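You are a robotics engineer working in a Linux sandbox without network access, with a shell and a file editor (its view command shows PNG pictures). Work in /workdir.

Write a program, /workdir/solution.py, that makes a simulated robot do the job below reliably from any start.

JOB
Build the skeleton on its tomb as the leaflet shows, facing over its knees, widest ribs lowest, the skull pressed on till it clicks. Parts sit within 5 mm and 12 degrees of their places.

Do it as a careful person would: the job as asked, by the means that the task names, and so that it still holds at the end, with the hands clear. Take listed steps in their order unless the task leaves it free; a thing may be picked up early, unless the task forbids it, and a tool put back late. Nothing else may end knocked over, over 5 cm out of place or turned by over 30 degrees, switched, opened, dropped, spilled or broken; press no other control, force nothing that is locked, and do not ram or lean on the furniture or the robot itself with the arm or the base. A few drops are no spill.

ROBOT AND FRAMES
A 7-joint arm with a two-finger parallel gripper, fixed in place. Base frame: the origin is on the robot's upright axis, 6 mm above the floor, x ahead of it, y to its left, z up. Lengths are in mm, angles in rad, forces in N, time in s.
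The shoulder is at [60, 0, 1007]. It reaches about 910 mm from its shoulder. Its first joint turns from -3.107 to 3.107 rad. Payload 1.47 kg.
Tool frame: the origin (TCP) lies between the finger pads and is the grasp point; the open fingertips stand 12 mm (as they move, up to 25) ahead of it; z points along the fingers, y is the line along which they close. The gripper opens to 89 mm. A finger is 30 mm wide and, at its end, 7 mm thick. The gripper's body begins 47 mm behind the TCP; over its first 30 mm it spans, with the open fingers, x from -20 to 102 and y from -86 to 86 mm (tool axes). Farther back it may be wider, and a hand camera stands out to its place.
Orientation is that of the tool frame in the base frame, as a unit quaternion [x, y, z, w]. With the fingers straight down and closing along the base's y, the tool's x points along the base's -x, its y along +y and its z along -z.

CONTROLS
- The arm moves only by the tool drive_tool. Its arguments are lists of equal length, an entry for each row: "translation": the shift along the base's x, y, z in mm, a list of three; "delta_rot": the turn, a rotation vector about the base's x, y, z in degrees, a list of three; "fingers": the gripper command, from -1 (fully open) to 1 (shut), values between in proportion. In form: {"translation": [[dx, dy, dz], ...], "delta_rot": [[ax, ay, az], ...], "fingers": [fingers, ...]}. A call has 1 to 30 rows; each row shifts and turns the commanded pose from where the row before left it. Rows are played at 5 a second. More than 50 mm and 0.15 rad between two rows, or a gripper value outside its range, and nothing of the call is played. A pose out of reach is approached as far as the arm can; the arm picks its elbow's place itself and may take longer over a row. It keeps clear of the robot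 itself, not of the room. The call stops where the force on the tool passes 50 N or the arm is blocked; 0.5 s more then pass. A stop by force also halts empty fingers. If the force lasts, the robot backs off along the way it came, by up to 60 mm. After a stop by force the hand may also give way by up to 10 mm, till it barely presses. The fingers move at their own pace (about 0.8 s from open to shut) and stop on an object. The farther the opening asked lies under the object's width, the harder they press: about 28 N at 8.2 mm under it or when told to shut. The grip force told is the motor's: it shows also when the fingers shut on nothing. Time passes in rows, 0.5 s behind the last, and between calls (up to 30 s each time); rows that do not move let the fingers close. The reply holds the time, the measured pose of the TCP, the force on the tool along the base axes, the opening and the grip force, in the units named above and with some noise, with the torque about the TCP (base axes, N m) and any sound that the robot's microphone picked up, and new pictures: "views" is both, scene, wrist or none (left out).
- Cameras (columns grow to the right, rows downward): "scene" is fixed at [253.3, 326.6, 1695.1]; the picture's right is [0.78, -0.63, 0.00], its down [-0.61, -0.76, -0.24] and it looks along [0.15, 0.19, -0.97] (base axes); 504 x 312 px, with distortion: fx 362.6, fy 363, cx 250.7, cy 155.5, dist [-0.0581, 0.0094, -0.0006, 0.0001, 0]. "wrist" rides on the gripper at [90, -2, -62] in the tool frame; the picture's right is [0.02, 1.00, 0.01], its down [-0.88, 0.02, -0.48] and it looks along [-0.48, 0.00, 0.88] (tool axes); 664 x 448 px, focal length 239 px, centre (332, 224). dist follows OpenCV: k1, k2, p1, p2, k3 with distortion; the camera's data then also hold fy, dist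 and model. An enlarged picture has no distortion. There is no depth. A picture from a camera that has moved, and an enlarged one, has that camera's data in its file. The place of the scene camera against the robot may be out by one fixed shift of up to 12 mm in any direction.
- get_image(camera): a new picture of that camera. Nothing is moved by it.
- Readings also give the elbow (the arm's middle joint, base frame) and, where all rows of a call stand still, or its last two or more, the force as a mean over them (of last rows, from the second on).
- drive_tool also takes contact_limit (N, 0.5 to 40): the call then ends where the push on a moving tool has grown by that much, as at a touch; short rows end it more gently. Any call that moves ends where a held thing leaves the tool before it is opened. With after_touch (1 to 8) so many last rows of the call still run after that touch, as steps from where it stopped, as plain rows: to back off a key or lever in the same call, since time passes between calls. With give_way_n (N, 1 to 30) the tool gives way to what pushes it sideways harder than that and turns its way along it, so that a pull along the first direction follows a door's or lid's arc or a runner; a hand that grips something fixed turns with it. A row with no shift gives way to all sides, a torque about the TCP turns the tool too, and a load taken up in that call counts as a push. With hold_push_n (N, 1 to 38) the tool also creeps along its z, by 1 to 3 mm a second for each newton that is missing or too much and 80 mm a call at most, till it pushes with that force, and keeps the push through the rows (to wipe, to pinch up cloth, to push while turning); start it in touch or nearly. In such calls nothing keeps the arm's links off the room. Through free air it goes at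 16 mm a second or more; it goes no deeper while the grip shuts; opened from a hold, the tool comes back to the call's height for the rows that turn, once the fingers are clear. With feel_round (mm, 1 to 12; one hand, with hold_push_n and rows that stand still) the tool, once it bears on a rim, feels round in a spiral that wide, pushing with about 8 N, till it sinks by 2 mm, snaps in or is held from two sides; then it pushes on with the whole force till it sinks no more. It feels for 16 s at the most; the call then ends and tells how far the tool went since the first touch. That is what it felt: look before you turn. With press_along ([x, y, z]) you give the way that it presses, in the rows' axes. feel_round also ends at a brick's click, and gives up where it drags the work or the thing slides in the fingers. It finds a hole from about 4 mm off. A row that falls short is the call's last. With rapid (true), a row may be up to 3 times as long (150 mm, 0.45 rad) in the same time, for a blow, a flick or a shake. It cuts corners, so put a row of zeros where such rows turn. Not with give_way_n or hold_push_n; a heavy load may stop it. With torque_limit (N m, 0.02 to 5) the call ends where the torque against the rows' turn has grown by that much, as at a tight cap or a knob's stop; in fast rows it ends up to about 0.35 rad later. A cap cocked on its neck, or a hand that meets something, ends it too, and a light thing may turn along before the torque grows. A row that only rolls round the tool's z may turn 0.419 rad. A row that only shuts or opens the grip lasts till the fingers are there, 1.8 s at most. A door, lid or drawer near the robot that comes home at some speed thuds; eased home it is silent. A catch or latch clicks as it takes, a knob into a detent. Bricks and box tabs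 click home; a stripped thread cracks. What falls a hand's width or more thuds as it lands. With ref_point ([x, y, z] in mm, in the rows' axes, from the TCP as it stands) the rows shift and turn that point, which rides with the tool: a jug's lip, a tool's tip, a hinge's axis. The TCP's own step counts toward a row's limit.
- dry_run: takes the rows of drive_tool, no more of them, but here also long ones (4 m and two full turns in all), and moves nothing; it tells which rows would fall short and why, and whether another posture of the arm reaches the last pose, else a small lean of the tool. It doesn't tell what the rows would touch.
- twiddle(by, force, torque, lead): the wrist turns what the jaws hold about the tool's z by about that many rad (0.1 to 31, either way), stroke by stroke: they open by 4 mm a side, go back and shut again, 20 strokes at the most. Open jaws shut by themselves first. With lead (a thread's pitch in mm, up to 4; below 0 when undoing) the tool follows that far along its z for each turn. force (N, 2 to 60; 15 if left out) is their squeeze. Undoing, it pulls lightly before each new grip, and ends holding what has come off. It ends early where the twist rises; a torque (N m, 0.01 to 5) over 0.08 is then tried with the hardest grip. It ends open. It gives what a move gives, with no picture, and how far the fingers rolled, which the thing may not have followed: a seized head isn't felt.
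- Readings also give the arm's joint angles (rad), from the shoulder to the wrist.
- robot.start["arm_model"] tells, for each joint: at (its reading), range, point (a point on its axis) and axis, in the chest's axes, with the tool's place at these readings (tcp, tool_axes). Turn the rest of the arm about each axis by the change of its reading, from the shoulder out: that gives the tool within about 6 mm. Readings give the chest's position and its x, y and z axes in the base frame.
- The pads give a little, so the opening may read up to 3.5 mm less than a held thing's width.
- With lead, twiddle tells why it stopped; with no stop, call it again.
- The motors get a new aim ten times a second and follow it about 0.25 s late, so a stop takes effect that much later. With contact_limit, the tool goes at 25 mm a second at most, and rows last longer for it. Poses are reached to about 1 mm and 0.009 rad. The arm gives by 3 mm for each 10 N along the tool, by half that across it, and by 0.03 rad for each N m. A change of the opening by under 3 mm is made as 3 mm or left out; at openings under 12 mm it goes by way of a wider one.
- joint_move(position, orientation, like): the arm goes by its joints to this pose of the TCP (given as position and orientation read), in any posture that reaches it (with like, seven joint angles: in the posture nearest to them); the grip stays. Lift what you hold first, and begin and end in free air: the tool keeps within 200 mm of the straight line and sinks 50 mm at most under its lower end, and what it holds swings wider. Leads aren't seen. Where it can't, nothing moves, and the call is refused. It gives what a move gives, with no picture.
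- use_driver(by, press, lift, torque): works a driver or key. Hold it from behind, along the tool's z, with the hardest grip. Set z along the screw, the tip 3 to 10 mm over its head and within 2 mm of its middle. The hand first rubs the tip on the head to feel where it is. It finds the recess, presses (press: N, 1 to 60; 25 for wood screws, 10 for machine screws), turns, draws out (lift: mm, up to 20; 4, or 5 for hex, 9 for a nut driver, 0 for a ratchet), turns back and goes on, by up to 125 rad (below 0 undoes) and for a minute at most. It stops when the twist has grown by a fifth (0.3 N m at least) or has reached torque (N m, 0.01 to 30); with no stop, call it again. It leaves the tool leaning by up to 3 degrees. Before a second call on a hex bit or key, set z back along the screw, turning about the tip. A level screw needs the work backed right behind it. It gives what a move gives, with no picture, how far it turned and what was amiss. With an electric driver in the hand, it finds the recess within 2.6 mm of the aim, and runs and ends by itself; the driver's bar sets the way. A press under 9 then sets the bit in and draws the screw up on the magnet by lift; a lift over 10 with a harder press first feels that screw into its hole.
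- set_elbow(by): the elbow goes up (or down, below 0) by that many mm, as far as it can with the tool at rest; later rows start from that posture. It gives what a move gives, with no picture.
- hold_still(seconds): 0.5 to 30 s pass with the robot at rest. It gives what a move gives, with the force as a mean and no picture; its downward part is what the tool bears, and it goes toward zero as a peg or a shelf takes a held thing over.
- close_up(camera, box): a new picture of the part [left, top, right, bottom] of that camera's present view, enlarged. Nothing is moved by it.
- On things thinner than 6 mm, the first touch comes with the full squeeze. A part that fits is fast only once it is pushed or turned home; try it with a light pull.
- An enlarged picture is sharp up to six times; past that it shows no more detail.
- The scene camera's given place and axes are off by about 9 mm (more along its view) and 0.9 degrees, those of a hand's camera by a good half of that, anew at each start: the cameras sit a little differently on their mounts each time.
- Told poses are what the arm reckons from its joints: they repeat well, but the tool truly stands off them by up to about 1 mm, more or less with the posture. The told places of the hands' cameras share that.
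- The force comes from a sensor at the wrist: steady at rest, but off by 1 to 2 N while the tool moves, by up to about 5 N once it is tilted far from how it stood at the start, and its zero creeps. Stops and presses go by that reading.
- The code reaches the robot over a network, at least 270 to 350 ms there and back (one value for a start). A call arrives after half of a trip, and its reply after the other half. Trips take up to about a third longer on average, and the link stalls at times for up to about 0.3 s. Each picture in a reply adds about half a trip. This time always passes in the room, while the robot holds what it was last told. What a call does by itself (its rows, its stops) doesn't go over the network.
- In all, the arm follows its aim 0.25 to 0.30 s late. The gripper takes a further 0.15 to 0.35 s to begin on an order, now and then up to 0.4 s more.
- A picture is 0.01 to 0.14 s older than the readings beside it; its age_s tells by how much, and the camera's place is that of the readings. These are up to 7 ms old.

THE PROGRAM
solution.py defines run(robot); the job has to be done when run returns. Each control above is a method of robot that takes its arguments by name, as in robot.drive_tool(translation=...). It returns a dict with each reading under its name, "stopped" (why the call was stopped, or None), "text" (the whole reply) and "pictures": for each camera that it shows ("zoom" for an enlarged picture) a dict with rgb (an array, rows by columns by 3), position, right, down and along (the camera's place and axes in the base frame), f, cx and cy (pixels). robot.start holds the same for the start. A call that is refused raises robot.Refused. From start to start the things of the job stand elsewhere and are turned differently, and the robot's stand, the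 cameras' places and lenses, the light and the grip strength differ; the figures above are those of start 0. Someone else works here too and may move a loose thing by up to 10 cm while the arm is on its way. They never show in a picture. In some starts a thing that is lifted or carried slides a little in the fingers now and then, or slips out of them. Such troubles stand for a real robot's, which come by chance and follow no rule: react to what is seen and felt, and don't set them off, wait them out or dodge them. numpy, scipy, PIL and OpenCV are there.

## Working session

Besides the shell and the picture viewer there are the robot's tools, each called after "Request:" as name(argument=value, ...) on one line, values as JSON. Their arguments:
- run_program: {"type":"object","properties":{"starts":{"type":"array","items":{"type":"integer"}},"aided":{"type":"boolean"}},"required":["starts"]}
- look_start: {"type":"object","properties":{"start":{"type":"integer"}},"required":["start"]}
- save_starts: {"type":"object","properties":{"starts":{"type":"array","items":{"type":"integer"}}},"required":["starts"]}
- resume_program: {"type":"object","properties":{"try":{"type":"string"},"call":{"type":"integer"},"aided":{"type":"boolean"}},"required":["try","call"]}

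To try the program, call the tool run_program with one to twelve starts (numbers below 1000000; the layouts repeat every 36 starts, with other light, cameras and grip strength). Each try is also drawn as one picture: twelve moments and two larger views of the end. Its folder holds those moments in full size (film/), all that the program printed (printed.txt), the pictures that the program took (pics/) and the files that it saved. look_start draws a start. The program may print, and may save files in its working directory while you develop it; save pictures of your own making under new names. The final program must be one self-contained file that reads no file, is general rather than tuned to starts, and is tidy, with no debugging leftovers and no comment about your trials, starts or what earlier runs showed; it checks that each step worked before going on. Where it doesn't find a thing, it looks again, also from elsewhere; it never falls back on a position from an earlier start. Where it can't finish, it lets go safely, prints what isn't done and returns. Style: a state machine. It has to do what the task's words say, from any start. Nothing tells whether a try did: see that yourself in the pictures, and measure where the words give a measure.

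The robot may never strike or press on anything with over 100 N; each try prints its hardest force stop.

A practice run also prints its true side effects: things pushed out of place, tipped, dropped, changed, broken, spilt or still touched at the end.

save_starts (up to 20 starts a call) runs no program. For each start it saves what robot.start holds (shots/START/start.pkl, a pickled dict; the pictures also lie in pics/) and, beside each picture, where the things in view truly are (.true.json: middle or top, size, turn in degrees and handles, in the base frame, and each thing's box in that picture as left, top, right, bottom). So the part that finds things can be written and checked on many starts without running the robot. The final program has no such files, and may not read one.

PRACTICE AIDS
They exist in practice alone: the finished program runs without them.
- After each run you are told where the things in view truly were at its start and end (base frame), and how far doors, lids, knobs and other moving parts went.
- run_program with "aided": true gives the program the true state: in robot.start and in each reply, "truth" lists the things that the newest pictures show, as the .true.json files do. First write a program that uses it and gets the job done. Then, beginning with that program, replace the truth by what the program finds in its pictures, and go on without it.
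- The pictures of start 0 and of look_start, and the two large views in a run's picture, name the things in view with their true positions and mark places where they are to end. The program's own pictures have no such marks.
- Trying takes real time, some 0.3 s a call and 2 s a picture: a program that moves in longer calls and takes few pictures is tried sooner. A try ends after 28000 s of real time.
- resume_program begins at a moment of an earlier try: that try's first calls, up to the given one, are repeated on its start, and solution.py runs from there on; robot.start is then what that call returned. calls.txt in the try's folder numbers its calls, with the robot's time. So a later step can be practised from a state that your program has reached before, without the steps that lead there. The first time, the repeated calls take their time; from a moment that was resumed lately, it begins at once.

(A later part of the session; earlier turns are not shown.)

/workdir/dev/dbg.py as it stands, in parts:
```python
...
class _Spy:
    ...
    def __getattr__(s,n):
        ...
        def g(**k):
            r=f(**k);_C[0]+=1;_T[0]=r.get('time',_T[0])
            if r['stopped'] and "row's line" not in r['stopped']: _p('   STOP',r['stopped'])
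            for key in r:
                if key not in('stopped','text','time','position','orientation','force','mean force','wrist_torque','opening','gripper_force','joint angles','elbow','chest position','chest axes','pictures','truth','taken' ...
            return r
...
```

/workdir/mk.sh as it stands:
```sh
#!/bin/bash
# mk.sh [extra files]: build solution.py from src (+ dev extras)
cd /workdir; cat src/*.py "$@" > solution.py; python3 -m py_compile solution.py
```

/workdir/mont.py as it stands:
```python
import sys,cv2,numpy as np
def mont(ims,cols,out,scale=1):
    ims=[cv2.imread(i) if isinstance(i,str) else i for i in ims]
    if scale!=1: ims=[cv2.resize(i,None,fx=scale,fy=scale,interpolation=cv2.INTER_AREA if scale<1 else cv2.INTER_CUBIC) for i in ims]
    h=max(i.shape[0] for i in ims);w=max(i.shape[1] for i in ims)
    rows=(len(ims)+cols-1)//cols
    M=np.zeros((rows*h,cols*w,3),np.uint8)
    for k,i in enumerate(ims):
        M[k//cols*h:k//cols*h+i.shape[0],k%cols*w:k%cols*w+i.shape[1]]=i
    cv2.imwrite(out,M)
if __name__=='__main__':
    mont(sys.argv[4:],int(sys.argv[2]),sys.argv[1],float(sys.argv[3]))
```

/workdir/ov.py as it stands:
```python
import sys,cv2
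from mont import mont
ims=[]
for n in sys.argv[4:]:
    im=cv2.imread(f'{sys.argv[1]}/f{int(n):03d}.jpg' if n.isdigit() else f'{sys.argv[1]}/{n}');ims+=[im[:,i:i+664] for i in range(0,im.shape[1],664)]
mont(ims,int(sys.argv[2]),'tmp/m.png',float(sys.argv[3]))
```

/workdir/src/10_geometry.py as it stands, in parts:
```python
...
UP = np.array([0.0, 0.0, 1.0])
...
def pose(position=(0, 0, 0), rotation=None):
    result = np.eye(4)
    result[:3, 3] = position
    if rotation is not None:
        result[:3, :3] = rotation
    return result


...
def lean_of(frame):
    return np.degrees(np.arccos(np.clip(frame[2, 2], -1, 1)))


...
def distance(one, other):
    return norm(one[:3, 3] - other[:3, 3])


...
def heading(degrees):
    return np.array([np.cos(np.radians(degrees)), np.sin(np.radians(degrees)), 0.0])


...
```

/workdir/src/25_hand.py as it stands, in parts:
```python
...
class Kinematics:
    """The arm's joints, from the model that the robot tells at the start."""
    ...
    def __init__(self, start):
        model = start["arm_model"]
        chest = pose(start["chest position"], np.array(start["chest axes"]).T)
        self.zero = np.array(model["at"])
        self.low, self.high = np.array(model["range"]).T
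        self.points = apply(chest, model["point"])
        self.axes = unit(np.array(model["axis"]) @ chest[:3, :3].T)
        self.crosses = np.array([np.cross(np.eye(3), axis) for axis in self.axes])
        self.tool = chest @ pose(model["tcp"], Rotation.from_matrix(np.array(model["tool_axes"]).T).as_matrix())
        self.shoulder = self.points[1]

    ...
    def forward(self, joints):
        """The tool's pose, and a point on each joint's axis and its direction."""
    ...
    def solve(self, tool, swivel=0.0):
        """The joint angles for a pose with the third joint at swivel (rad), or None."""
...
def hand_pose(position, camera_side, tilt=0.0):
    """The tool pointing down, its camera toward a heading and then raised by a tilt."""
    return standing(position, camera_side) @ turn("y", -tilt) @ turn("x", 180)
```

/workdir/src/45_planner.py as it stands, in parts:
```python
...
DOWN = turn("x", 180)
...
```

```bash
cd /workdir && grep -n "travel\|KEY\|!!" runs/020_start3/log.txt | cut -c1-220 | head -48
```

```text
2:     travel [ 429.  175. 1071.] -> [ 351.  478. 1042.] lean 30 () want [ 1.03 -0.08  0.    2.11  0.    0.58 -0.  ] got [ 1.08 -0.08 -0.05  2.11 -0.    0.58  0.01] c4
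3:     travel [ 351.  478. 1042.] -> [ 498.  315. 1042.] lean 30 () want [ 0.62 -0.14  0.    2.18  0.    0.57 -0.  ] got [ 0.85 -0.15 -0.22  2.19 -0.05  0.57  0.03] c6
4:     travel [ 498.  315. 1042.] -> [ 349.  276. 1042.] lean 10 () want [ 0.86 -0.28  0.    2.13 -0.18  1.29  1.54] got [ 0.73 -0.29  0.11  2.14 -0.15  1.28  1.52] c8
5:     travel [ 349.  277. 1042.] -> [ 259.  370. 1042.] lean 0 () want [ 1.08 -0.2   0.    2.04  0.    1.3   2.09] got [ 0.78 -0.21  0.27  2.04  0.05  1.31  2.05] c10
6:     travel [ 259.  369. 1042.] -> [ 255.  349. 1042.] lean 30 () want [ 1.06 -0.65  0.    2.6   0.    0.67 -0.  ] got [ 1.05 -0.65  0.01  2.6   0.02  0.67 -0.02] c14
7:     travel [ 255.  350. 1042.] -> [ 121.  556. 1042.] lean 30 () want [ 1.46 -0.08  0.    2.11  0.    0.58 -0.  ] got [ 1.22 -0.08  0.23  2.11  0.03  0.58 -0.02] c16
8:     travel [ 121.  557. 1043.] -> [ 135.  413. 1042.] lean 10 () want [ 1.3  -0.19  0.    2.04  0.18  1.32 -1.71] got [ 1.24 -0.19  0.05  2.03  0.19  1.32 -1.72] c18
9:     travel [ 135.  414. 1043.] -> [ 330.  444. 1042.] lean 20 () want [ 0.88  0.27  0.    1.49  0.31  1.55 -2.09] got [ 1.05  0.28 -0.2   1.48  0.36  1.57 -2.13] c20
10:     travel [ 330.  445. 1042.] -> [ 418.  178. 1019.] lean 50 () want [ 0.01 -0.25  0.    2.33  0.89  1.34 -2.05] got [ 0.62 -0.3  -0.55  2.34  0.77  1.23 -1.95] c24
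11:     travel [ 419.  179. 1020.] -> [ 132.  260. 1052.] lean 10 () want [ 1.15 -0.72  0.    2.42  0.17  1.47 -1.67] got [ 1.14 -0.72  0.    2.41  0.18  1.47 -1.68] c28
13:     travel [ 133.  260. 1053.] -> [ 238.  532. 1030.] lean 30 () want [ 1.25 -0.06  0.    2.14  0.    0.54 -0.  ] got [ 0.8  -0.07  0.45  2.13  0.05  0.55 -0.04] c30
14:     travel [ 238.  532. 1030.] -> [ -26.  530. 1030.] lean 30 () want [ 1.73 -0.14  0.    2.22  0.    0.54 -0.  ] got [ 1.68 -0.14  0.06  2.22  0.02  0.53 -0.01] c34
19:     travel [ -26.  530. 1029.] -> [ 127.  394. 1030.] lean 30 () want [ 1.4  -0.64  0.    2.63  0.    0.63 -0.  ] got [ 1.47 -0.65 -0.06  2.64 -0.07  0.62  0.05] c36
20:     travel [ 127.  394. 1029.] -> [-122.  530. 1052.] lean 10 () want [ 1.9   0.14  0.    1.68  0.    1.15 -0.  ] got [ 1.7   0.13  0.22  1.7  -0.04  1.14  0.02] c38
21:     travel [-121.  530. 1052.] -> [ 355.  230. 1052.] lean 10 () want [ 0.66 -0.5   0.    2.31  0.    1.15 -0.  ] got [ 1.1  -0.55 -0.35  2.32 -0.21  1.17  0.18] c41
23:     travel [ 355.  230. 1051.] -> [  71.  701. 1030.] lean 30 () want [ 1.56  0.41  0.    1.53  0.    0.68 -0.  ] got [ 1.51  0.41  0.05  1.52 -0.02  0.69  0.01] c45
25:     travel [  69.  701. 1029.] -> [ 444.  375. 1030.] lean 30 () want [ 0.77 -0.14  0.    2.22  0.    0.54 -0.  ] got [ 1.11 -0.15 -0.33  2.22 -0.09  0.55  0.06] c47
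28:     travel [ 443.  376. 1029.] -> [ 149.  251. 1052.] lean 10 () want [ 1.23 -0.91  0.    2.55  0.    1.32 -0.  ] got [ 1.22 -0.91  0.    2.55  0.    1.33 -0.01] c52
30:     travel [ 150.  251. 1052.] -> [ 365.  251. 1030.] lean 30 () want [ 0.69 -0.66  0.    2.64  0.    0.64 -0.  ] got [ 0.87 -0.67 -0.17  2.63 -0.18  0.66  0.12] c54
31:     travel [ 366.  250. 1029.] -> [ 110.  367. 1052.] lean 10 () want [ 1.43 -0.51  0.    2.32  0.    1.16 -0.  ] got [ 1.32 -0.52  0.08  2.33  0.06  1.16 -0.06] c56
32:     travel [ 111.  366. 1052.] -> [ 678.   71. 1030.] lean 30 () want [-0.07  0.45  0.    1.36  0.54  1.32 -1.61] got [ 0.37  0.53 -0.64  1.32  0.83  1.47 -1.75] c59
34:     travel [ 678.   70. 1030.] -> [ 580.  388. 1030.] lean 30 () want [ 0.64  0.23  0.    1.78  0.    0.61 -0.  ] got [ 0.64  0.23 -0.    1.79  0.01  0.6  -0.01] c63
36:     travel [ 580.  388. 1029.] -> [ 245.  196. 1052.] lean 10 () want [ 0.81 -0.89  0.    2.54  0.    1.32 -0.  ] got [ 0.74 -0.9   0.05  2.55  0.05  1.31 -0.04] c66
38:     travel [ 245.  196. 1051.] -> [ 487.  298. 1030.] lean 30 () want [ 0.61 -0.19  0.    2.27  0.    0.54 -0.  ] got [ 0.59 -0.2   0.01  2.28  0.    0.53 -0.  ] c68
40:     travel [ 488.  297. 1029.] -> [ 335.  253. 1030.] lean 30 () want [ 0.74 -0.76  0.    2.69  0.    0.68 -0.  ] got [ 0.71 -0.76  0.03  2.7   0.03  0.67 -0.03] c70
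41:     travel [ 336.  252. 1029.] -> [  84.  370. 1052.] lean 10 () want [ 1.51 -0.51  0.    2.32  0.    1.16 -0.  ] got [ 1.13 -0.55  0.3   2.33  0.18  1.17 -0.16] c72
42:     travel [  84.  369. 1052.] -> [ 647.   75. 1030.] lean 30 () want [-0.06  0.33  0.    1.52  0.55  1.29 -1.65] got [-0.08  0.33  0.02  1.52  0.54  1.29 -1.64] c76
44:     travel [ 647.   73. 1030.] -> [  59.  729. 1030.] lean 30 () want [ 1.57  0.52  0.    1.36  0.    0.74 -0.  ] got [ 1.38  0.53  0.26  1.36 -0.19  0.75  0.1 ] c79
46:     travel [  60.  728. 1030.] -> [ 396.  249. 1030.] lean 30 () want [ 0.64 -0.57  0.    2.58  0.    0.6  -0.  ] got [ 0.62 -0.57  0.02  2.58  0.01  0.6  -0.01] c83
47:     travel [ 396.  248. 1029.] -> [ 244.  486. 1052.] lean 10 () want [ 1.21 -0.    0.    1.85  0.    1.12 -0.  ] got [ 0.9  -0.01  0.31  1.86  0.01  1.12 -0.01] c85
48:     travel [ 244.  485. 1052.] -> [ 519.   -4. 1052.] lean 10 () want [-0.01 -0.21  0.    2.07  0.    1.11 -0.  ] got [-0.01 -0.21 -0.    2.06  0.    1.11 -0.  ] c89
50:     travel [ 518.   -5. 1052.] -> [ 561.  411. 1030.] lean 30 () want [ 0.69  0.22  0.    1.79  0.    0.61 -0.  ] got [ 0.38  0.23  0.33  1.79 -0.12  0.62  0.08] c91
52:     travel [ 561.  409. 1030.] -> [ 328.  503. 1030.] lean 30 () want [ 1.08 -0.03  0.    2.1   0.    0.55 -0.  ] got [ 0.88 -0.03  0.2   2.1   0.02  0.55 -0.01] c95
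58:     travel [ 328.  503. 1030.] -> [228. 498. 887.] lean 8 (0.0,) want [ 1.26  0.19  0.    2.1  -0.06  0.72  0.32] got [ 0.99  0.19  0.27  2.1  -0.13  0.72  0.37] c97
64:     travel [232. 504. 853.] -> [249. 372. 859.] lean 5 (0.0,) want [ 1.12 -0.06  0.    2.47 -0.07  0.65  0.62] got [ 1.06 -0.06  0.05  2.47 -0.06  0.65  0.61] c104
77:     travel [258. 374. 889.] -> [188. 524. 886.] lean 9 (0.0,) want [ 1.35  0.23  0.    2.04 -0.07  0.74  0.41] got [ 1.16  0.23  0.2   2.04 -0.13  0.73  0.46] c115
83:     travel [193. 532. 854.] -> [227. 406. 859.] lean 5 (0.0,) want [ 1.2   0.02  0.    2.38 -0.07  0.67  0.7 ] got [ 1.08  0.02  0.11  2.38 -0.07  0.67  0.69] c120
96:     travel [237. 411. 888.] -> [405. 471. 809.] lean 40 (0.0,) want [ 0.92  0.43  0.    2.09  1.55  0.35 -2.  ] got [ 0.88  0.43  0.04  2.09  1.55  0.34 -2.  ] c131
102:     travel [408. 504. 788.] -> [271. 468. 957.] lean 40 (0.0,) want [ 1.37  0.57  0.    1.35 -0.46  1.76  2.44] got [ 1.83  0.65 -0.67  1.37 -0.16  1.67  2.23] c137
116:     travel [252. 496. 929.] -> [486. 368. 809.] lean 40 (0.0,) want [ 0.54  0.46  0.    2.02  1.11  0.74 -2.11] got [ 0.49  0.46  0.06  2.02  1.09  0.72 -2.1 ] c150
122:     travel [479. 402. 787.] -> [271. 438. 957.] lean 40 (0.0,) want [ 1.41  0.22  0.    1.89 -0.67  1.36  2.16] got [ 1.24  0.22  0.19  1.89 -0.7   1.38  2.18] c156
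136:     travel [234. 458. 933.] -> [326. 229. 812.] lean 35 (0.0,) want [ 0.41  0.09  0.    2.48  0.69  0.97 -2.49] got [ 0.79  0.09 -0.37  2.48  0.72  0.99 -2.51] c168
142:     travel [303. 248. 787.] -> [275. 412. 957.] lean 35 (0.0,) want [ 1.16 -0.26  0.    2.52 -0.77  0.48  1.22] got [ 1.09 -0.26  0.07  2.52 -0.75  0.47  1.21] c175
155:     travel [249. 395. 941.] -> [533. 351. 816.] lean 15 (0.0,) want [ 0.69  0.74  0.    1.39 -0.15  1.23  2.62] got [ 0.82  0.75 -0.18  1.39 -0.03  1.23  2.55] c187
161:     travel [528. 337. 784.] -> [272. 410. 954.] lean 15 (0.0,) want [ 1.15 -0.16  0.    2.32 -0.21  0.76  0.74] got [ 0.98 -0.16  0.16  2.33 -0.17  0.76  0.7 ] c193
171:  !! Setback('the wide ribs is not seen in its place')
176:     travel [240. 394. 977.] -> [ 299.  506. 1042.] lean 30 () want [ 1.13 -0.08  0.    2.11  0.    0.58 -0.  ] got [ 1.13 -0.08  0.    2.12  0.    0.58 -0.  ] c207
177:     travel [ 299.  505. 1041.] -> [ 463.  359. 1042.] lean 30 () want [ 0.73 -0.14  0.    2.18  0.    0.57 -0.  ] got [ 0.89 -0.15 -0.16  2.19 -0.04  0.57  0.03] c209
```

```bash
cd /workdir && sed -n 92,175p runs/020_start3/log.txt | grep -v "travel" | cut -c1-200; grep -B2 -A3 "KEY\|Refused" runs/020_start3/log.txt | grep -v "^--" | cut -c1-220 | tail -30; grep spot runs/020_start3/log.txt | head -20
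```

```text
   fit#15 release leg 0.97 d [-0.1 -0.3  0.2] r [ 1.5 -2.7  0.1] 
[341s c130] CHOOSE step 2
   plan pelvis w 20.5 mid [-5.   0.  17.3] lean 40/40 sw 0.0/0.0 aside 43 to 2 cost 1.80 x [0.8 0.  0.6]
[341s c130] APPROACH step 2
   fit#16 measure_loose pelvis 0.94 d [-0.1 -0.9  0.1] r [ 0.   0.  -0.2] 
[349s c132] GRIP step 2
   drive True err [ 0.  -0.5  0.2] F [0.3 0.9 0.7] op 30.8
   drive True err [ 0.  -0.7  0.1] F [0.3 0.8 0.6] op 21.1
[357s c135] CARRY step 2
[367s c137] INSERT step 2
   fit#17 measure_hold pelvis 0.89 d [0.7 0.  0.1] r [-0.1  0.5 -0.1] 
   fit#18 measure_hold pelvis 0.89 d [0.9 0.  0. ] r [-0.1  0.7 -0.1] 
   fit#19 measure_tomb tomb 0.66 d [-0.3 -0.3  0. ] r [ 0.   0.  -0.5] 
   drive True err [-0.  -0.3  0.4] F [ 0.5 -0.7 -1.7] op 21.1
   drive True err [ 0.1 -0.6  1.4] F [ 0.  -1.   1.2] op 21.1
[383s c144] RELEASE step 2
   drive True err [-0.1 -0.4  0.5] F [ 0.3 -0.8 -0.8] op 27.5
   fit#20 release pelvis 0.90 d [-0.3  0.7  1.9] r [ 0.6  0.2 -0.3] 
[390s c147] CHOOSE step 3
   cpu 10.1
   plan vertebra w 20.4 mid [-9.   0.  20.5] lean 40/40 sw 0.0/0.0 aside 23 to 3 cost 2.44 x [0.7 0.4 0.6]
[390s c147] APPROACH step 3
   fit#21 measure_loose vertebra 0.92 d [-0.3 -0.8  0.1] r [ 0.   0.  -0.2] 
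[410s c151] GRIP step 3
   drive True err [0.2 0.2 0.1] F [0.1 1.3 0.6] op 31.7
   drive True err [ 0.6 -0.1  0.2] F [0.1 1.2 1. ] op 20.5
[419s c154] CARRY step 3
[430s c156] INSERT step 3
   fit#22 measure_hold vertebra 0.80 d [0.4 0.2 0.1] r [ 0.2  0.2 -0.7] 
   fit#23 measure_hold vertebra 0.79 d [ 0.6  0.2 -0.1] r [ 0.  -0.  -0.6] 
   fit#24 measure_tomb tomb 0.76 d [0.3 0.2 0. ] r [0.  0.  0.6] 
   drive True err [ 0.1 -0.4  0. ] F [ 0.8 -0.6 -1.4] op 20.5
   drive True err [ 0.1 -0.   1.6] F [ 0.  -1.7  1.9] op 20.5
[444s c163] RELEASE step 3
   drive True err [-0.2 -0.   0.3] F [ 0.6 -0.8 -0.7] op 27.5
   fit#25 release vertebra 0.85 d [-0.3  0.1  0.1] r [-0.1  1.4 -0.9] 
[450s c166] CHOOSE step 4
   cpu 4.0
   plan vertebra w 20.5 mid [-9.   0.  20.2] lean 35/35 sw 0.0/0.0 aside 22 to 4 cost 2.23 x [0.  0.8 0.6]
[450s c166] APPROACH step 4
   fit#26 measure_loose vertebra 0.90 d [ 0.  -1.3  0.1] r [ 0.   0.  -0.2] 
[466s c169] GRIP step 4
   drive True err [-0.4  0.3 -0.4] F [-0.5  1.5  0.6] op 31.7
   drive True err [-0.4  0.2 -0.4] F [-0.5  1.4  0.7] op 20.9
[474s c172] CARRY step 4
[483s c175] INSERT step 4
   fit#27 measure_hold vertebra 0.81 d [ 0.5 -0.2  0.2] r [-0.2 -0.   2.6] 
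   fit#28 measure_hold vertebra 0.81 d [ 0.8 -0.2 -0. ] r [-0.1 -0.2  2.6] 
   fit#29 measure_tomb tomb 0.89 d [-0.6 -0.4  0. ] r [ 0.   0.  -0.4] 
   drive True err [0.3 0.2 0.1] F [ 0.6  0.1 -0.4] op 20.9
   drive True err [-0.7 -0.1  1.1] F [ 0.9 -0.2  0.8] op 20.9
[497s c182] RELEASE step 4
   drive True err [-0.4  0.   0.4] F [ 0.8 -0.1  0. ] op 27.3
   fit#30 release vertebra 0.56 d [-0.8 -0.1 -0.4] r [-0.1 -1.5 -1.2] 
[503s c185] CHOOSE step 5
   plan wide ribs w 57.3 mid [-9.   0.  15.2] lean 15/15 sw 0.0/0.0 aside 17 to 5 cost 1.88 x [0.  1.  0.3]
[503s c185] APPROACH step 5
   fit#31 measure_loose wide ribs 0.94 d [-0.9 -0.7  0.2] r [0.  0.  0.1] 
[513s c188] GRIP step 5
   drive True err [ 0.4 -0.4  1.3] F [-0.3  0.3 -0.8] op 68.4
   drive True err [ 0.5 -0.4  1.5] F [-0.3  0.3 -0.6] op 57.2
[522s c191] CARRY step 5
[531s c193] INSERT step 5
   fit#32 measure_hold wide ribs 0.29 d [-0.7 -0.3 -0.1] r [-1.2 -1.5 -2.7] 
   fit#33 measure_hold wide ribs 0.42 d [ 3.3  0.  -2.1] r [ 1.7 -8.1  2. ] 
   fit#34 measure_tomb tomb 0.89 d [0.4 0.6 0. ] r [0.  0.  0.2] 
   drive True err [ 0.2 -0.   2.4] F [-1.2 -1.   3.2] op 56.8
   drive True err [ 0.9 -0.2 -0.7] F [ 0.5  0.1 -0.6] op 56.3
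[544s c200] RELEASE step 5
   drive True err [ 0.9 -0.1 -0.5] F [ 0.4  0.1 -0.5] op 64.5
   fit#35 release wide ribs 0.22 d [0.6 1.1 0.4] r [-1.2  0.8 -1.2] 
  !! Setback('the wide ribs is not seen in its place')
[550s c203] RECOVER step 5
   drive True err [ 0.2 -0.7 -0.8] F [ 0.5  0.1 -0.7] op 64.5
   drive True err [ 0.2 -0.7 -0.8] F [ 0.5  0.1 -0.7] op 75.7
[557s c206] SURVEY step 5
   spot [582.9 381.8 806.2] wide ribs 0.09 [626.2 403.5 820.4] yaw 47 lean 91
     travel [ 639.  135. 1052.] -> [ 322.  274. 1030.] lean 30 () want [ 0.81 -0.73  0.    2.68  0.    0.67 -0.  ] got [ 0.75 -0.73  0.06  2.68  0.07  0.67 -0.05] c504
   KEY c507 out of reach, approached as far as the arm can : row 15 (row 15: the arm would meet the robot's body; short by 4.0 mm and 0.035 rad)
   drive False err [ -3.8  13.6 -28.4] F [ 1.4 -0.6 -1.2] op 88.4
     travel [ 322.  275. 1029.] -> [ 112.  177. 1019.] lean 50 () want [ 2.29 -0.88  0.    2.73 -0.65  1.89  2.28] got [ 2.63 -0.94 -0.42  2.67 -0.7   1.94  2.21] c507
  !! Setback('the arm was stopped on its way')
   drive True err [ 0.   0.  -0.1] F [ 1.4 -0.7 -1.2] op 88.4
   drive True err [ 0.   0.  -0.1] F [ 1.4 -0.7 -1.2] op 88.4
   KEY c510 out of reach, approached as far as the arm can : row 1 (row 1: the arm would meet the robot's body; short by 8.0 mm and 0.0 rad)
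   drive False err [ 24.4  -3.5 -31.6] F [ 1.3 -0.7 -1.2] op 88.4
[1464s c510] SURVEY step 5
     travel [108. 190. 990.] -> [ 399.  445. 1042.] lean 30 () want [ 0.92 -0.08  0.    2.11  0.    0.58 -0.  ] got [ 0.93 -0.08 -0.01  2.12  0.    0.57 -0.  ] c513
     travel [ 132.  390. 1030.] -> [-105.  734. 1030.] lean 30 () want [ 1.79  0.62  0.    1.2   0.    0.8  -0.  ] got [ 1.55  0.65  0.37  1.2  -0.3   0.83  0.15] c602
     travel [-104.  734. 1030.] -> [-207.  575. 1030.] lean 30 () want [ 2.    0.18  0.    1.85  0.    0.59 -0.  ] got [ 1.55  0.65  0.37  1.2  -0.3   0.83  0.15] c604
  !! Refused('it found no way there; nothing moved')
   cpu 36.4
[1734s c604] GIVE_UP step 5
   drive True err [ 0.2 -0.8 -0.2] F [0.6 0.9 0.4] op 88.4
   spot [134.9 441.8 736.7] skull 0.82 [139.1 435.4 736.5] yaw -166 lean 0
   spot [ 70.9 749.8 736.7] narrow ribs 0.25 [ 59.4 745.9 736.6] yaw 116 lean 0
   spot [478.9 409.8 736.7] vertebra 0.87 [478.1 409.3 736.7] yaw 71 lean 0
   spot [410.9 509.8 736.7] pelvis 0.83 [409.4 513.3 736.7] yaw 85 lean 0
   spot [174.9 325.8 736.7] narrow ribs 0.88 [171.3 321.4 736.8] yaw 127 lean 0
   spot [402.9 281.8 736.7] shoulder bone 0.35 [400.2 283.3 736.1] yaw 164 lean 0
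   spot [618.9 417.8 736.7] shoulder bone 0.22 [597.7 428.1 736.7] yaw 132 lean 0
   spot [298.9 253.8 736.7] vertebra 0.83 [299.9 252.9 736.7] yaw 47 lean 0
   spot [526.9 325.8 736.7] wide ribs 0.90 [525.2 326.2 736.8] yaw 163 lean 0
   spot [370.9 285.8 736.7] shoulder bone 0.42 [400.5 283.4 736.1] yaw 164 lean 0
   spot [ 58.9 777.8 736.7] middle ribs 0.27 [ 59.7 738.2 736.7] yaw 122 lean 0
   spot [434.9 277.8 736.7] shoulder bone 0.81 [400.5 283.5 736. ] yaw -8 lean 0
   spot [598.9 441.8 736.7] middle ribs 0.26 [589.1 441.5 736.7] yaw -169 lean 0
   spot [350.9 545.8 736.7] middle ribs 0.88 [352.7 549.6 736.8] yaw 35 lean 0
   spot [ 70.9 749.8 736.7] wide ribs 0.22 [ 85.9 752.  762.4] yaw -26 lean 88
   spot [578.9 449.8 736.7] wide ribs 0.11 [607.9 428.8 746.8] yaw 132 lean 84
   spot [ 58.9 777.8 736.7] wide ribs 0.28 [ 70.4 747.  743. ] yaw -160 lean 89
   spot [602.9 425.8 736.7] wide ribs 0.28 [611.4 424.9 773.3] yaw -41 lean 89
   spot [554.9 473.8 736.7] wide ribs 0.16 [596.6 434.5 778.1] yaw -38 lean 92
   spot [498.9 529.8 736.7] wide ribs 0.10 [495.6 517.4 749.5] yaw -4 lean 93
```

```bash
cd /workdir && python3 ov.py runs/020_start3 3 0.8 31 32 33 34 35
```

```text
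(no output)
```

View /workdir/tmp/m.png

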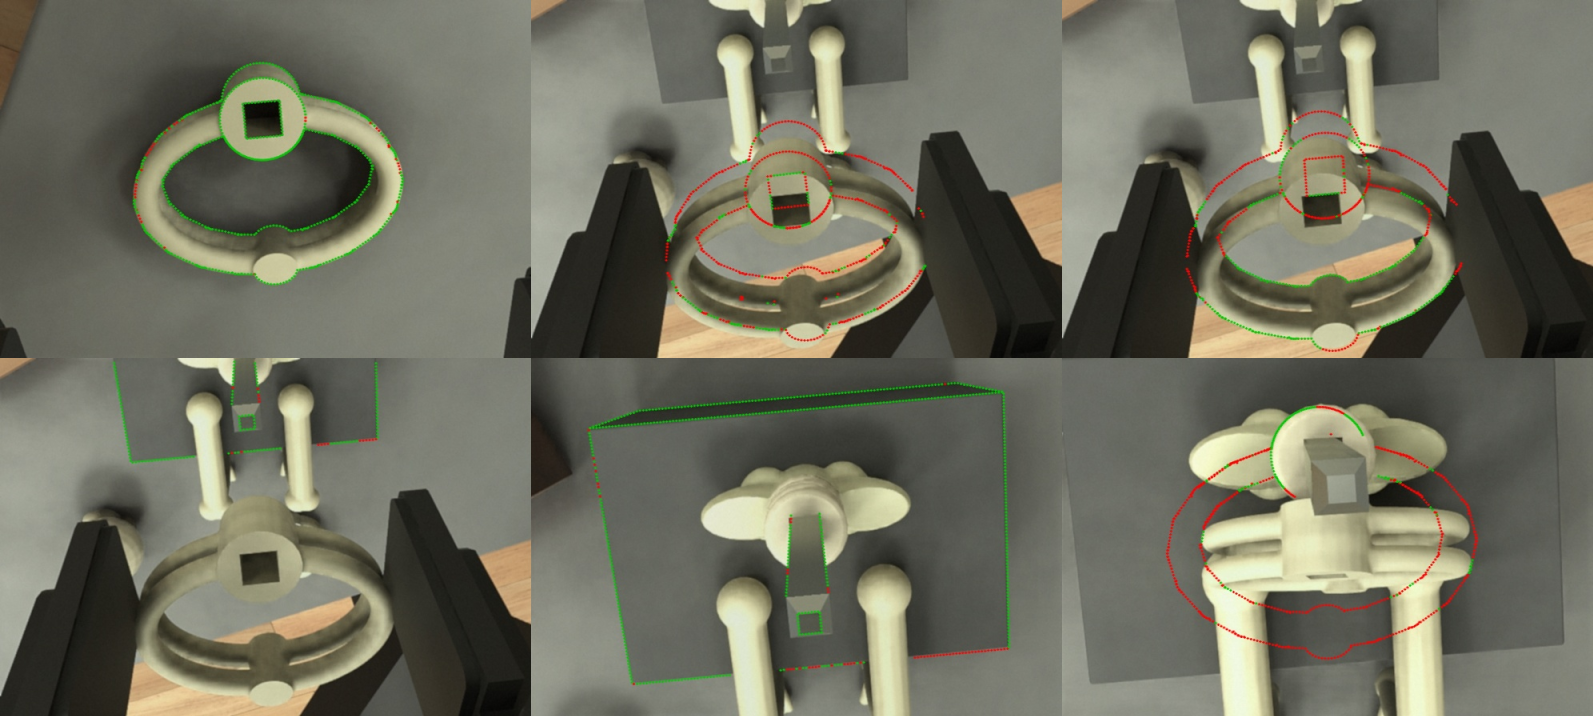

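```bash
cd /workdir && sed -n 172,184p runs/019_start8/calls.txt; cat > dev/x2.py <<'EOF'

def run(robot):
    import pickle
    np.set_printoptions(precision=2,suppress=True)
    s=robot.start;M=Kinematics(_S0)
    def T(s): return pose(s['position'],Rotation.from_quat(s['orientation']).as_matrix())
    t=T(s);j=np.array(s['joint angles']);print(t[:3,3],j,M.solve(t))
    def jm(t,like):
        try:
            r=robot.joint_move(position=t[:3,3].tolist(),orientation=Rotation.from_matrix(t[:3,:3]).as_quat().tolist(),**({} if like is None else dict(like=list(like))))
            print('ok',like,np.array(r['joint angles']),r['time']);return r
        except robot.Refused as e: print('refused',like,e)
    g=hand_pose((350,300,1040),45,10)
    jm(g,M.solve(g))
    jm(t,M.solve(t,j[2]*.5))
    jm(t,M.solve(t))
    r=robot.set_elbow(by=200);print(r['text'][:300],r['joint angles'])
    jm(g,M.solve(g))
    for b in (90,100,110,120,130,-10,-30):
        g=hand_pose(M.shoulder+630*heading(b)+23*UP,b,30);jm(g,M.solve(g))
        if b==130: g=hand_pose(M.shoulder+630*heading(50)+23*UP,50,30);jm(g,M.solve(g))
EOF
python3 - <<'EOF'
import pickle
s=pickle.load(open('/workdir/shots/8/start.pkl','rb'))
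open('/workdir/dev/x2.py','a').write('_S0='+repr({k:s[k] for k in('arm_model','chest position','chest axes')})+'\n')
EOF
./mk.sh dev/x2.py
```

```text
172 432.0 s drive_tool
173 437.7 s drive_tool
174 438.1 s close_up
175 441.7 s drive_tool
176 444.4 s drive_tool
177 446.0 s drive_tool
178 447.9 s drive_tool
179 449.8 s drive_tool
180 451.8 s drive_tool
181 453.3 s drive_tool
182 455.5 s drive_tool
183 457.6 s drive_tool
184 459.1 s drive_tool
```

Request:
resume_program(try="019_start8", call=178)

```text
start 8: the program ran to its end; ended at 453 s after 13 calls; force stops 0; side effects: bones pelvis is still touched; picture: runs/021_start8/film.png
truly, at the start (base frame, mm): stone tomb middle [351.0, 459.0, 834.0], turned -135.0 degrees; pelvis middle [432.0, 181.0, 758.0], turned 113.0 degrees; vertebra middle [476.0, 225.0, 754.0], turned 11.0 degrees; vertebra middle [447.0, 245.0, 754.0], turned -65.0 degrees; wide rib ring middle [314.0, 246.0, 755.0], turned 67.0 degrees; middle rib ring middle [403.0, 318.0, 755.0], turned -14.0 degrees; narrow rib ring middle [186.0, 410.0, 755.0], turned -136.0 degrees; shoulder bone middle [501.0, 413.0, 755.0], turned 55.0 degrees; skeleton leg middle [237.0, 524.0, 791.0], turned -20.0 degrees; skeleton arm middle [280.0, 587.0, 840.0], turned -20.0 degrees; skeleton leg middle [281.0, 509.0, 791.0], turned -20.0 degrees; skeleton arm middle [295.0, 627.0, 840.0], turned -20.0 degrees; skull middle [99.0, 565.0, 771.0], turned -17.0 degrees; limb holder middle [284.0, 585.0, 782.0], turned -20.0 degrees; pumpkin knob middle [213.0, 635.0, 763.0], turned 122.0 degrees; battery candle middle [144.0, 720.0, 783.0], turned 90.0 degrees
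truly, at the end (base frame, mm): stone tomb middle [381.0, 430.0, 834.0], turned -134.0 degrees; pelvis middle [415.0, 244.0, 849.0], turned 111.0 degrees; vertebra middle [476.0, 225.0, 754.0], turned 11.0 degrees; vertebra middle [447.0, 245.0, 754.0], turned -65.0 degrees; wide rib ring middle [314.0, 246.0, 755.0], turned 67.0 degrees; middle rib ring middle [403.0, 318.0, 755.0], turned -14.0 degrees; narrow rib ring middle [186.0, 410.0, 755.0], turned -136.0 degrees; shoulder bone middle [501.0, 413.0, 755.0], turned 55.0 degrees; skeleton leg middle [363.0, 475.0, 792.0], turned -134.0 degrees; skeleton arm middle [280.0, 587.0, 840.0], turned -20.0 degrees; skeleton leg middle [335.0, 447.0, 792.0], turned -134.0 degrees; skeleton arm middle [295.0, 627.0, 840.0], turned -20.0 degrees; skull middle [99.0, 565.0, 771.0], turned -17.0 degrees; limb holder middle [284.0, 585.0, 782.0], turned -20.0 degrees; skeleton leaflet middle [585.0, 642.0, 877.0], turned -35.0 degrees
truly, parts that move: light switch rocker turns from -7 (shut) to 7 (open) degrees: 7 at the start, 7 to 7 on the way, 7 at the end
[405.3 240.5 868.2] [-0.04 -0.04  1.01  2.59  1.71 -0.31 -1.19] [ 0.46 -0.16  0.    2.68 -1.5   0.05  1.57]
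refused [ 0.8  -0.35  0.    2.23 -0.    1.09  0.02] it found no way there; nothing moved
refused [-0.06 -0.18  0.5   2.7  -1.4  -0.04  1.51] it found no way there; nothing moved
refused [ 0.46 -0.16  0.    2.68 -1.5   0.05  1.57] it found no way there; nothing moved
time: 450.0
position: [405.3, 240.3, 868.1]
orientation: [0.937, 0.176, 0.297, -0.057]
force: [1.1, -0.3, -0.4]
wrist_torque: [0.07, 0.11, 0.07]
opening: 55.1
gripper_force: 27.0
joint angles: [-0.037, -0.035, 1.009, 2.594, 1.709, -0.307, -1.189]
elbow: [78.9, 43.9, 1301.0]
out of reach, approached  [-0.037, -0.035, 1.009, 2.594, 1.709, -0.307, -1.189]
refused [ 0.8  -0.35  0.    2.23 -0.    1.09  0.02] it found no way there; nothing moved
refused [ 1.57  0.16  0.    1.87 -0.    0.59  0.  ] it found no way there; nothing moved
refused [ 1.75  0.16  0.    1.87 -0.    0.59  0.  ] it found no way there; nothing moved
refused [ 1.92  0.16  0.    1.87 -0.    0.59  0.  ] it found no way there; nothing moved
refused [ 2.09  0.16  0.    1.87 -0.    0.59  0.  ] it found no way there; nothing moved
refused [ 2.27  0.16  0.    1.87 -0.    0.59  0.  ] it found no way there; nothing moved
refused [ 0.87  0.16  0.    1.87 -0.    0.59  0.  ] it found no way there; nothing moved
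refused [-0.17  0.16  0.    1.87 -0.    0.59  0.  ] it found no way there; nothing moved
refused [-0.52  0.16  0.    1.87 -0.    0.59  0.  ] it found no way there; nothing moved
```

```bash
cd /workdir && cat > dev/x2.py <<'EOF'

def run(robot):
    np.set_printoptions(precision=2,suppress=True,linewidth=200)
    s=robot.start;M=Kinematics(s)
    def T(s): return pose(s['position'],Rotation.from_quat(s['orientation']).as_matrix())
    def jm(t,like):
        try:
            r=robot.joint_move(position=t[:3,3].tolist(),orientation=Rotation.from_matrix(t[:3,:3]).as_quat().tolist(),**({} if like is None else dict(like=list(like))))
            print('ok',like,np.abs(np.array(r['joint angles'])-like).max().round(2),r['time'],round(distance(T(r),t),1));return r
        except robot.Refused as e: print('refused',like,e)
    for b in (50,90,100,110,120,130,140,50,0,-30):
        g=hand_pose(M.shoulder+630*heading(b)+23*UP,b,30);jm(g,M.solve(g))
    for b,tw,ti,sw in ((50,0,10,0),(50,140,10,0),(50,-140,10,0),(30,100,40,0),(70,-100,40,0),(50,0,10,1.3),(50,0,10,-1.3),(50,0,10,0)):
        g=hand_pose(M.shoulder+450*heading(b)+23*UP,b+tw,ti);jm(g,M.solve(g,sw))
    r=robot.dry_run(translation=[[0,0,-100],[-500,-200,0]],delta_rot=[[0,0,0]]*2,fingers=[-1,-1]);print({k:v for k,v in r.items() if k!='text'})
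    r=robot.dry_run(translation=[[0,0,-100]],delta_rot=[[0,0,0]],fingers=[-1]);print(r)
EOF
./mk.sh dev/x2.py
```

```text
(no output)
```

Request:
run_program(starts=[3])

```text
start 3: the program crashed; ended at 47 s after 16 calls; force stops 0; side effects: none; picture: runs/022_start3/film.png
truly, at the start (base frame, mm): stone tomb middle [284.0, 417.0, 825.0], turned -58.0 degrees; pelvis middle [408.0, 513.0, 746.0], turned -96.0 degrees; vertebra middle [477.0, 409.0, 742.0], turned -109.0 degrees; vertebra middle [299.0, 252.0, 742.0], turned 137.0 degrees; wide rib ring middle [528.0, 339.0, 743.0], turned 163.0 degrees; middle rib ring middle [359.0, 538.0, 743.0], turned 35.0 degrees; narrow rib ring middle [180.0, 327.0, 743.0], turned 127.0 degrees; shoulder bone middle [399.0, 283.0, 743.0], turned 172.0 degrees; skeleton leg middle [189.0, 527.0, 781.0], turned -34.0 degrees; skeleton arm middle [249.0, 580.0, 831.0], turned -34.0 degrees; skeleton leg middle [229.0, 501.0, 781.0], turned -34.0 degrees; skeleton arm middle [273.0, 616.0, 831.0], turned -34.0 degrees; skull middle [138.0, 437.0, 759.0], turned -166.0 degrees
truly, at the end (base frame, mm): stone tomb middle [284.0, 417.0, 825.0], turned -58.0 degrees; pelvis middle [408.0, 513.0, 746.0], turned -96.0 degrees; vertebra middle [477.0, 409.0, 742.0], turned -109.0 degrees; vertebra middle [299.0, 252.0, 742.0], turned 137.0 degrees; wide rib ring middle [528.0, 339.0, 743.0], turned 163.0 degrees; middle rib ring middle [359.0, 538.0, 743.0], turned 35.0 degrees; narrow rib ring middle [180.0, 327.0, 743.0], turned 127.0 degrees; shoulder bone middle [399.0, 283.0, 743.0], turned 172.0 degrees; skeleton leg middle [189.0, 527.0, 781.0], turned -34.0 degrees; skeleton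 arm middle [249.0, 580.0, 831.0], turned -34.0 degrees; skeleton leg middle [229.0, 501.0, 781.0], turned -34.0 degrees; skeleton arm middle [273.0, 616.0, 831.0], turned -34.0 degrees; skull middle [138.0, 437.0, 759.0], turned -166.0 degrees; limb holder middle [252.0, 577.0, 771.0], turned -34.0 degrees; skeleton leaflet middle [520.0, 620.0, 878.0], turned -41.0 degrees
ok [ 0.87  0.16  0.    1.87  0.    0.59 -0.  ] 0.05 3.7 0.3
ok [ 1.57  0.16  0.    1.87  0.    0.59 -0.  ] 0.05 6.3 1.9
ok [ 1.75  0.16  0.    1.87  0.    0.59 -0.  ] 0.05 7.7 0.4
ok [ 1.92  0.16  0.    1.87  0.    0.59 -0.  ] 0.07 9.1 1.2
refused [ 2.09  0.16  0.    1.87  0.    0.59 -0.  ] it found no way there; nothing moved
refused [ 2.27  0.16  0.    1.87  0.    0.59 -0.  ] it found no way there; nothing moved
refused [ 2.44  0.16  0.    1.87  0.    0.59 -0.  ] it found no way there; nothing moved
ok [ 0.87  0.16  0.    1.87  0.    0.59 -0.  ] 0.01 13.3 1.4
ok [-0.    0.16  0.    1.87  0.    0.59 -0.  ] 0.01 15.3 1.8
ok [-0.52  0.16  0.    1.87  0.    0.59 -0.  ] 0.03 17.8 1.0
ok [ 0.87 -0.23  0.    2.15  0.    1.05 -0.  ] 0.02 20.4 2.6
ok [ 0.82  0.02  0.    1.82  0.11  1.45 -2.52] 0.09 25.1 0.5
ok [ 0.93  0.02  0.    1.82 -0.11  1.45  2.52] 0.03 31.8 0.3
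ok [ 0.21  0.11  0.    1.82  0.6   1.59 -2.17] 0.01 38.1 0.8
ok [ 1.54  0.11  0.    1.82 -0.6   1.59  2.17] 0.18 44.1 0.2
Traceback (most recent call last):
  File "solution.py", line 1988, in run
    g=hand_pose(M.shoulder+450*heading(b)+23*UP,b+tw,ti);jm(g,M.solve(g,sw))
                                                         ~~^^^^^^^^^^^^^^^^^
  File "solution.py", line 1983, in jm
    print('ok',like,np.abs(np.array(r['joint angles'])-like).max().round(2),r['time'],round(distance(T(r),t),1));return r
                           ~~~~~~~~~~~~~~~~~~~~~~~~~~~^~~~~
TypeError: unsupported operand type(s) for -: 'float' and 'NoneType'
```

```bash
cd /workdir/dev && cat > /workdir/tmp/t.py <<'EOF'
from lib import *
M=Kinematics(pickle.load(open('/workdir/shots/8/start.pkl','rb')))
a=np.array([-0.037, -0.035, 1.009, 2.594, 1.709, -0.307, -1.189])
for b in ([0.8,-0.35,0,2.23,0,1.09,.02],[-0.06,-0.18,0.5,2.7,-1.4,-0.04,1.51],[0.87,0.16,0,1.87,0,.59,0]):
    print(b)
    for q in np.linspace(a,b,6):
        t=M.forward(q)[0];print('  ',t[:3,3],round(lean_of(t@DOWN)),t[:3,2])
EOF
PYTHONPATH=. python3 /workdir/tmp/t.py; grep -c joint_move ../runs/019_start0/calls.txt ../runs/019_start5/calls.txt
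```

```text
../runs/019_start0/calls.txt:14
../runs/019_start5/calls.txt:14Traceback (most recent call last):
  File "/workdir/tmp/t.py", line 1, in <module>
    from lib import *
  File "/workdir/dev/lib.py", line 3, in <module>
    from mont import mont
  File "/workdir/mont.py", line 1, in <module>
    import sys,cv2,numpy as np
ModuleNotFoundError: No module named 'cv2'
```

```bash
cd /workdir/dev && cp ../tmp/t.py t.py && python3 t.py
```

```text
[0.8, -0.35, 0, 2.23, 0, 1.09, 0.02]
   [405.43 239.71 867.71] 35 [ 0.54  0.21 -0.82]
   [414.7  332.36 915.14] 40 [ 0.45  0.47 -0.76]
   [390.78 390.22 959.94] 40 [ 0.28  0.58 -0.77]
   [358.63 402.   992.63] 33 [ 0.13  0.53 -0.84]
   [ 341.54  368.47 1015.78] 22 [ 0.08  0.37 -0.93]
   [ 349.78  297.85 1039.49] 10 [ 0.12  0.12 -0.99]
[-0.06, -0.18, 0.5, 2.7, -1.4, -0.04, 1.51]
   [405.43 239.71 867.71] 35 [ 0.54  0.21 -0.82]
   [454.42 269.2  908.53] 42 [ 0.6   0.3  -0.74]
   [464.44 297.94 928.54] 44 [ 0.59  0.37 -0.72]
   [448.84 308.01 922.34] 41 [ 0.55  0.37 -0.75]
   [424.07 288.43 896.82] 37 [ 0.52  0.31 -0.79]
   [403.96 238.74 865.98] 35 [ 0.53  0.21 -0.82]
[0.87, 0.16, 0, 1.87, 0, 0.59, 0]
   [405.43 239.71 867.71] 35 [ 0.54  0.21 -0.82]
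   [433.73 344.03 916.84] 41 [ 0.48  0.46 -0.75]
   [440.42 421.65 963.41] 45 [ 0.37  0.6  -0.71]
   [438.99 469.04 996.37] 43 [ 0.27  0.62 -0.73]
   [ 443.89  487.28 1014.8 ] 37 [ 0.24  0.54 -0.8 ]
   [ 465.67  480.14 1029.24] 30 [ 0.32  0.38 -0.87]
```

```bash
cd /workdir && python3 ov.py runs/019_start8 3 0.8 8 9 10
```

```text
(no output)
```

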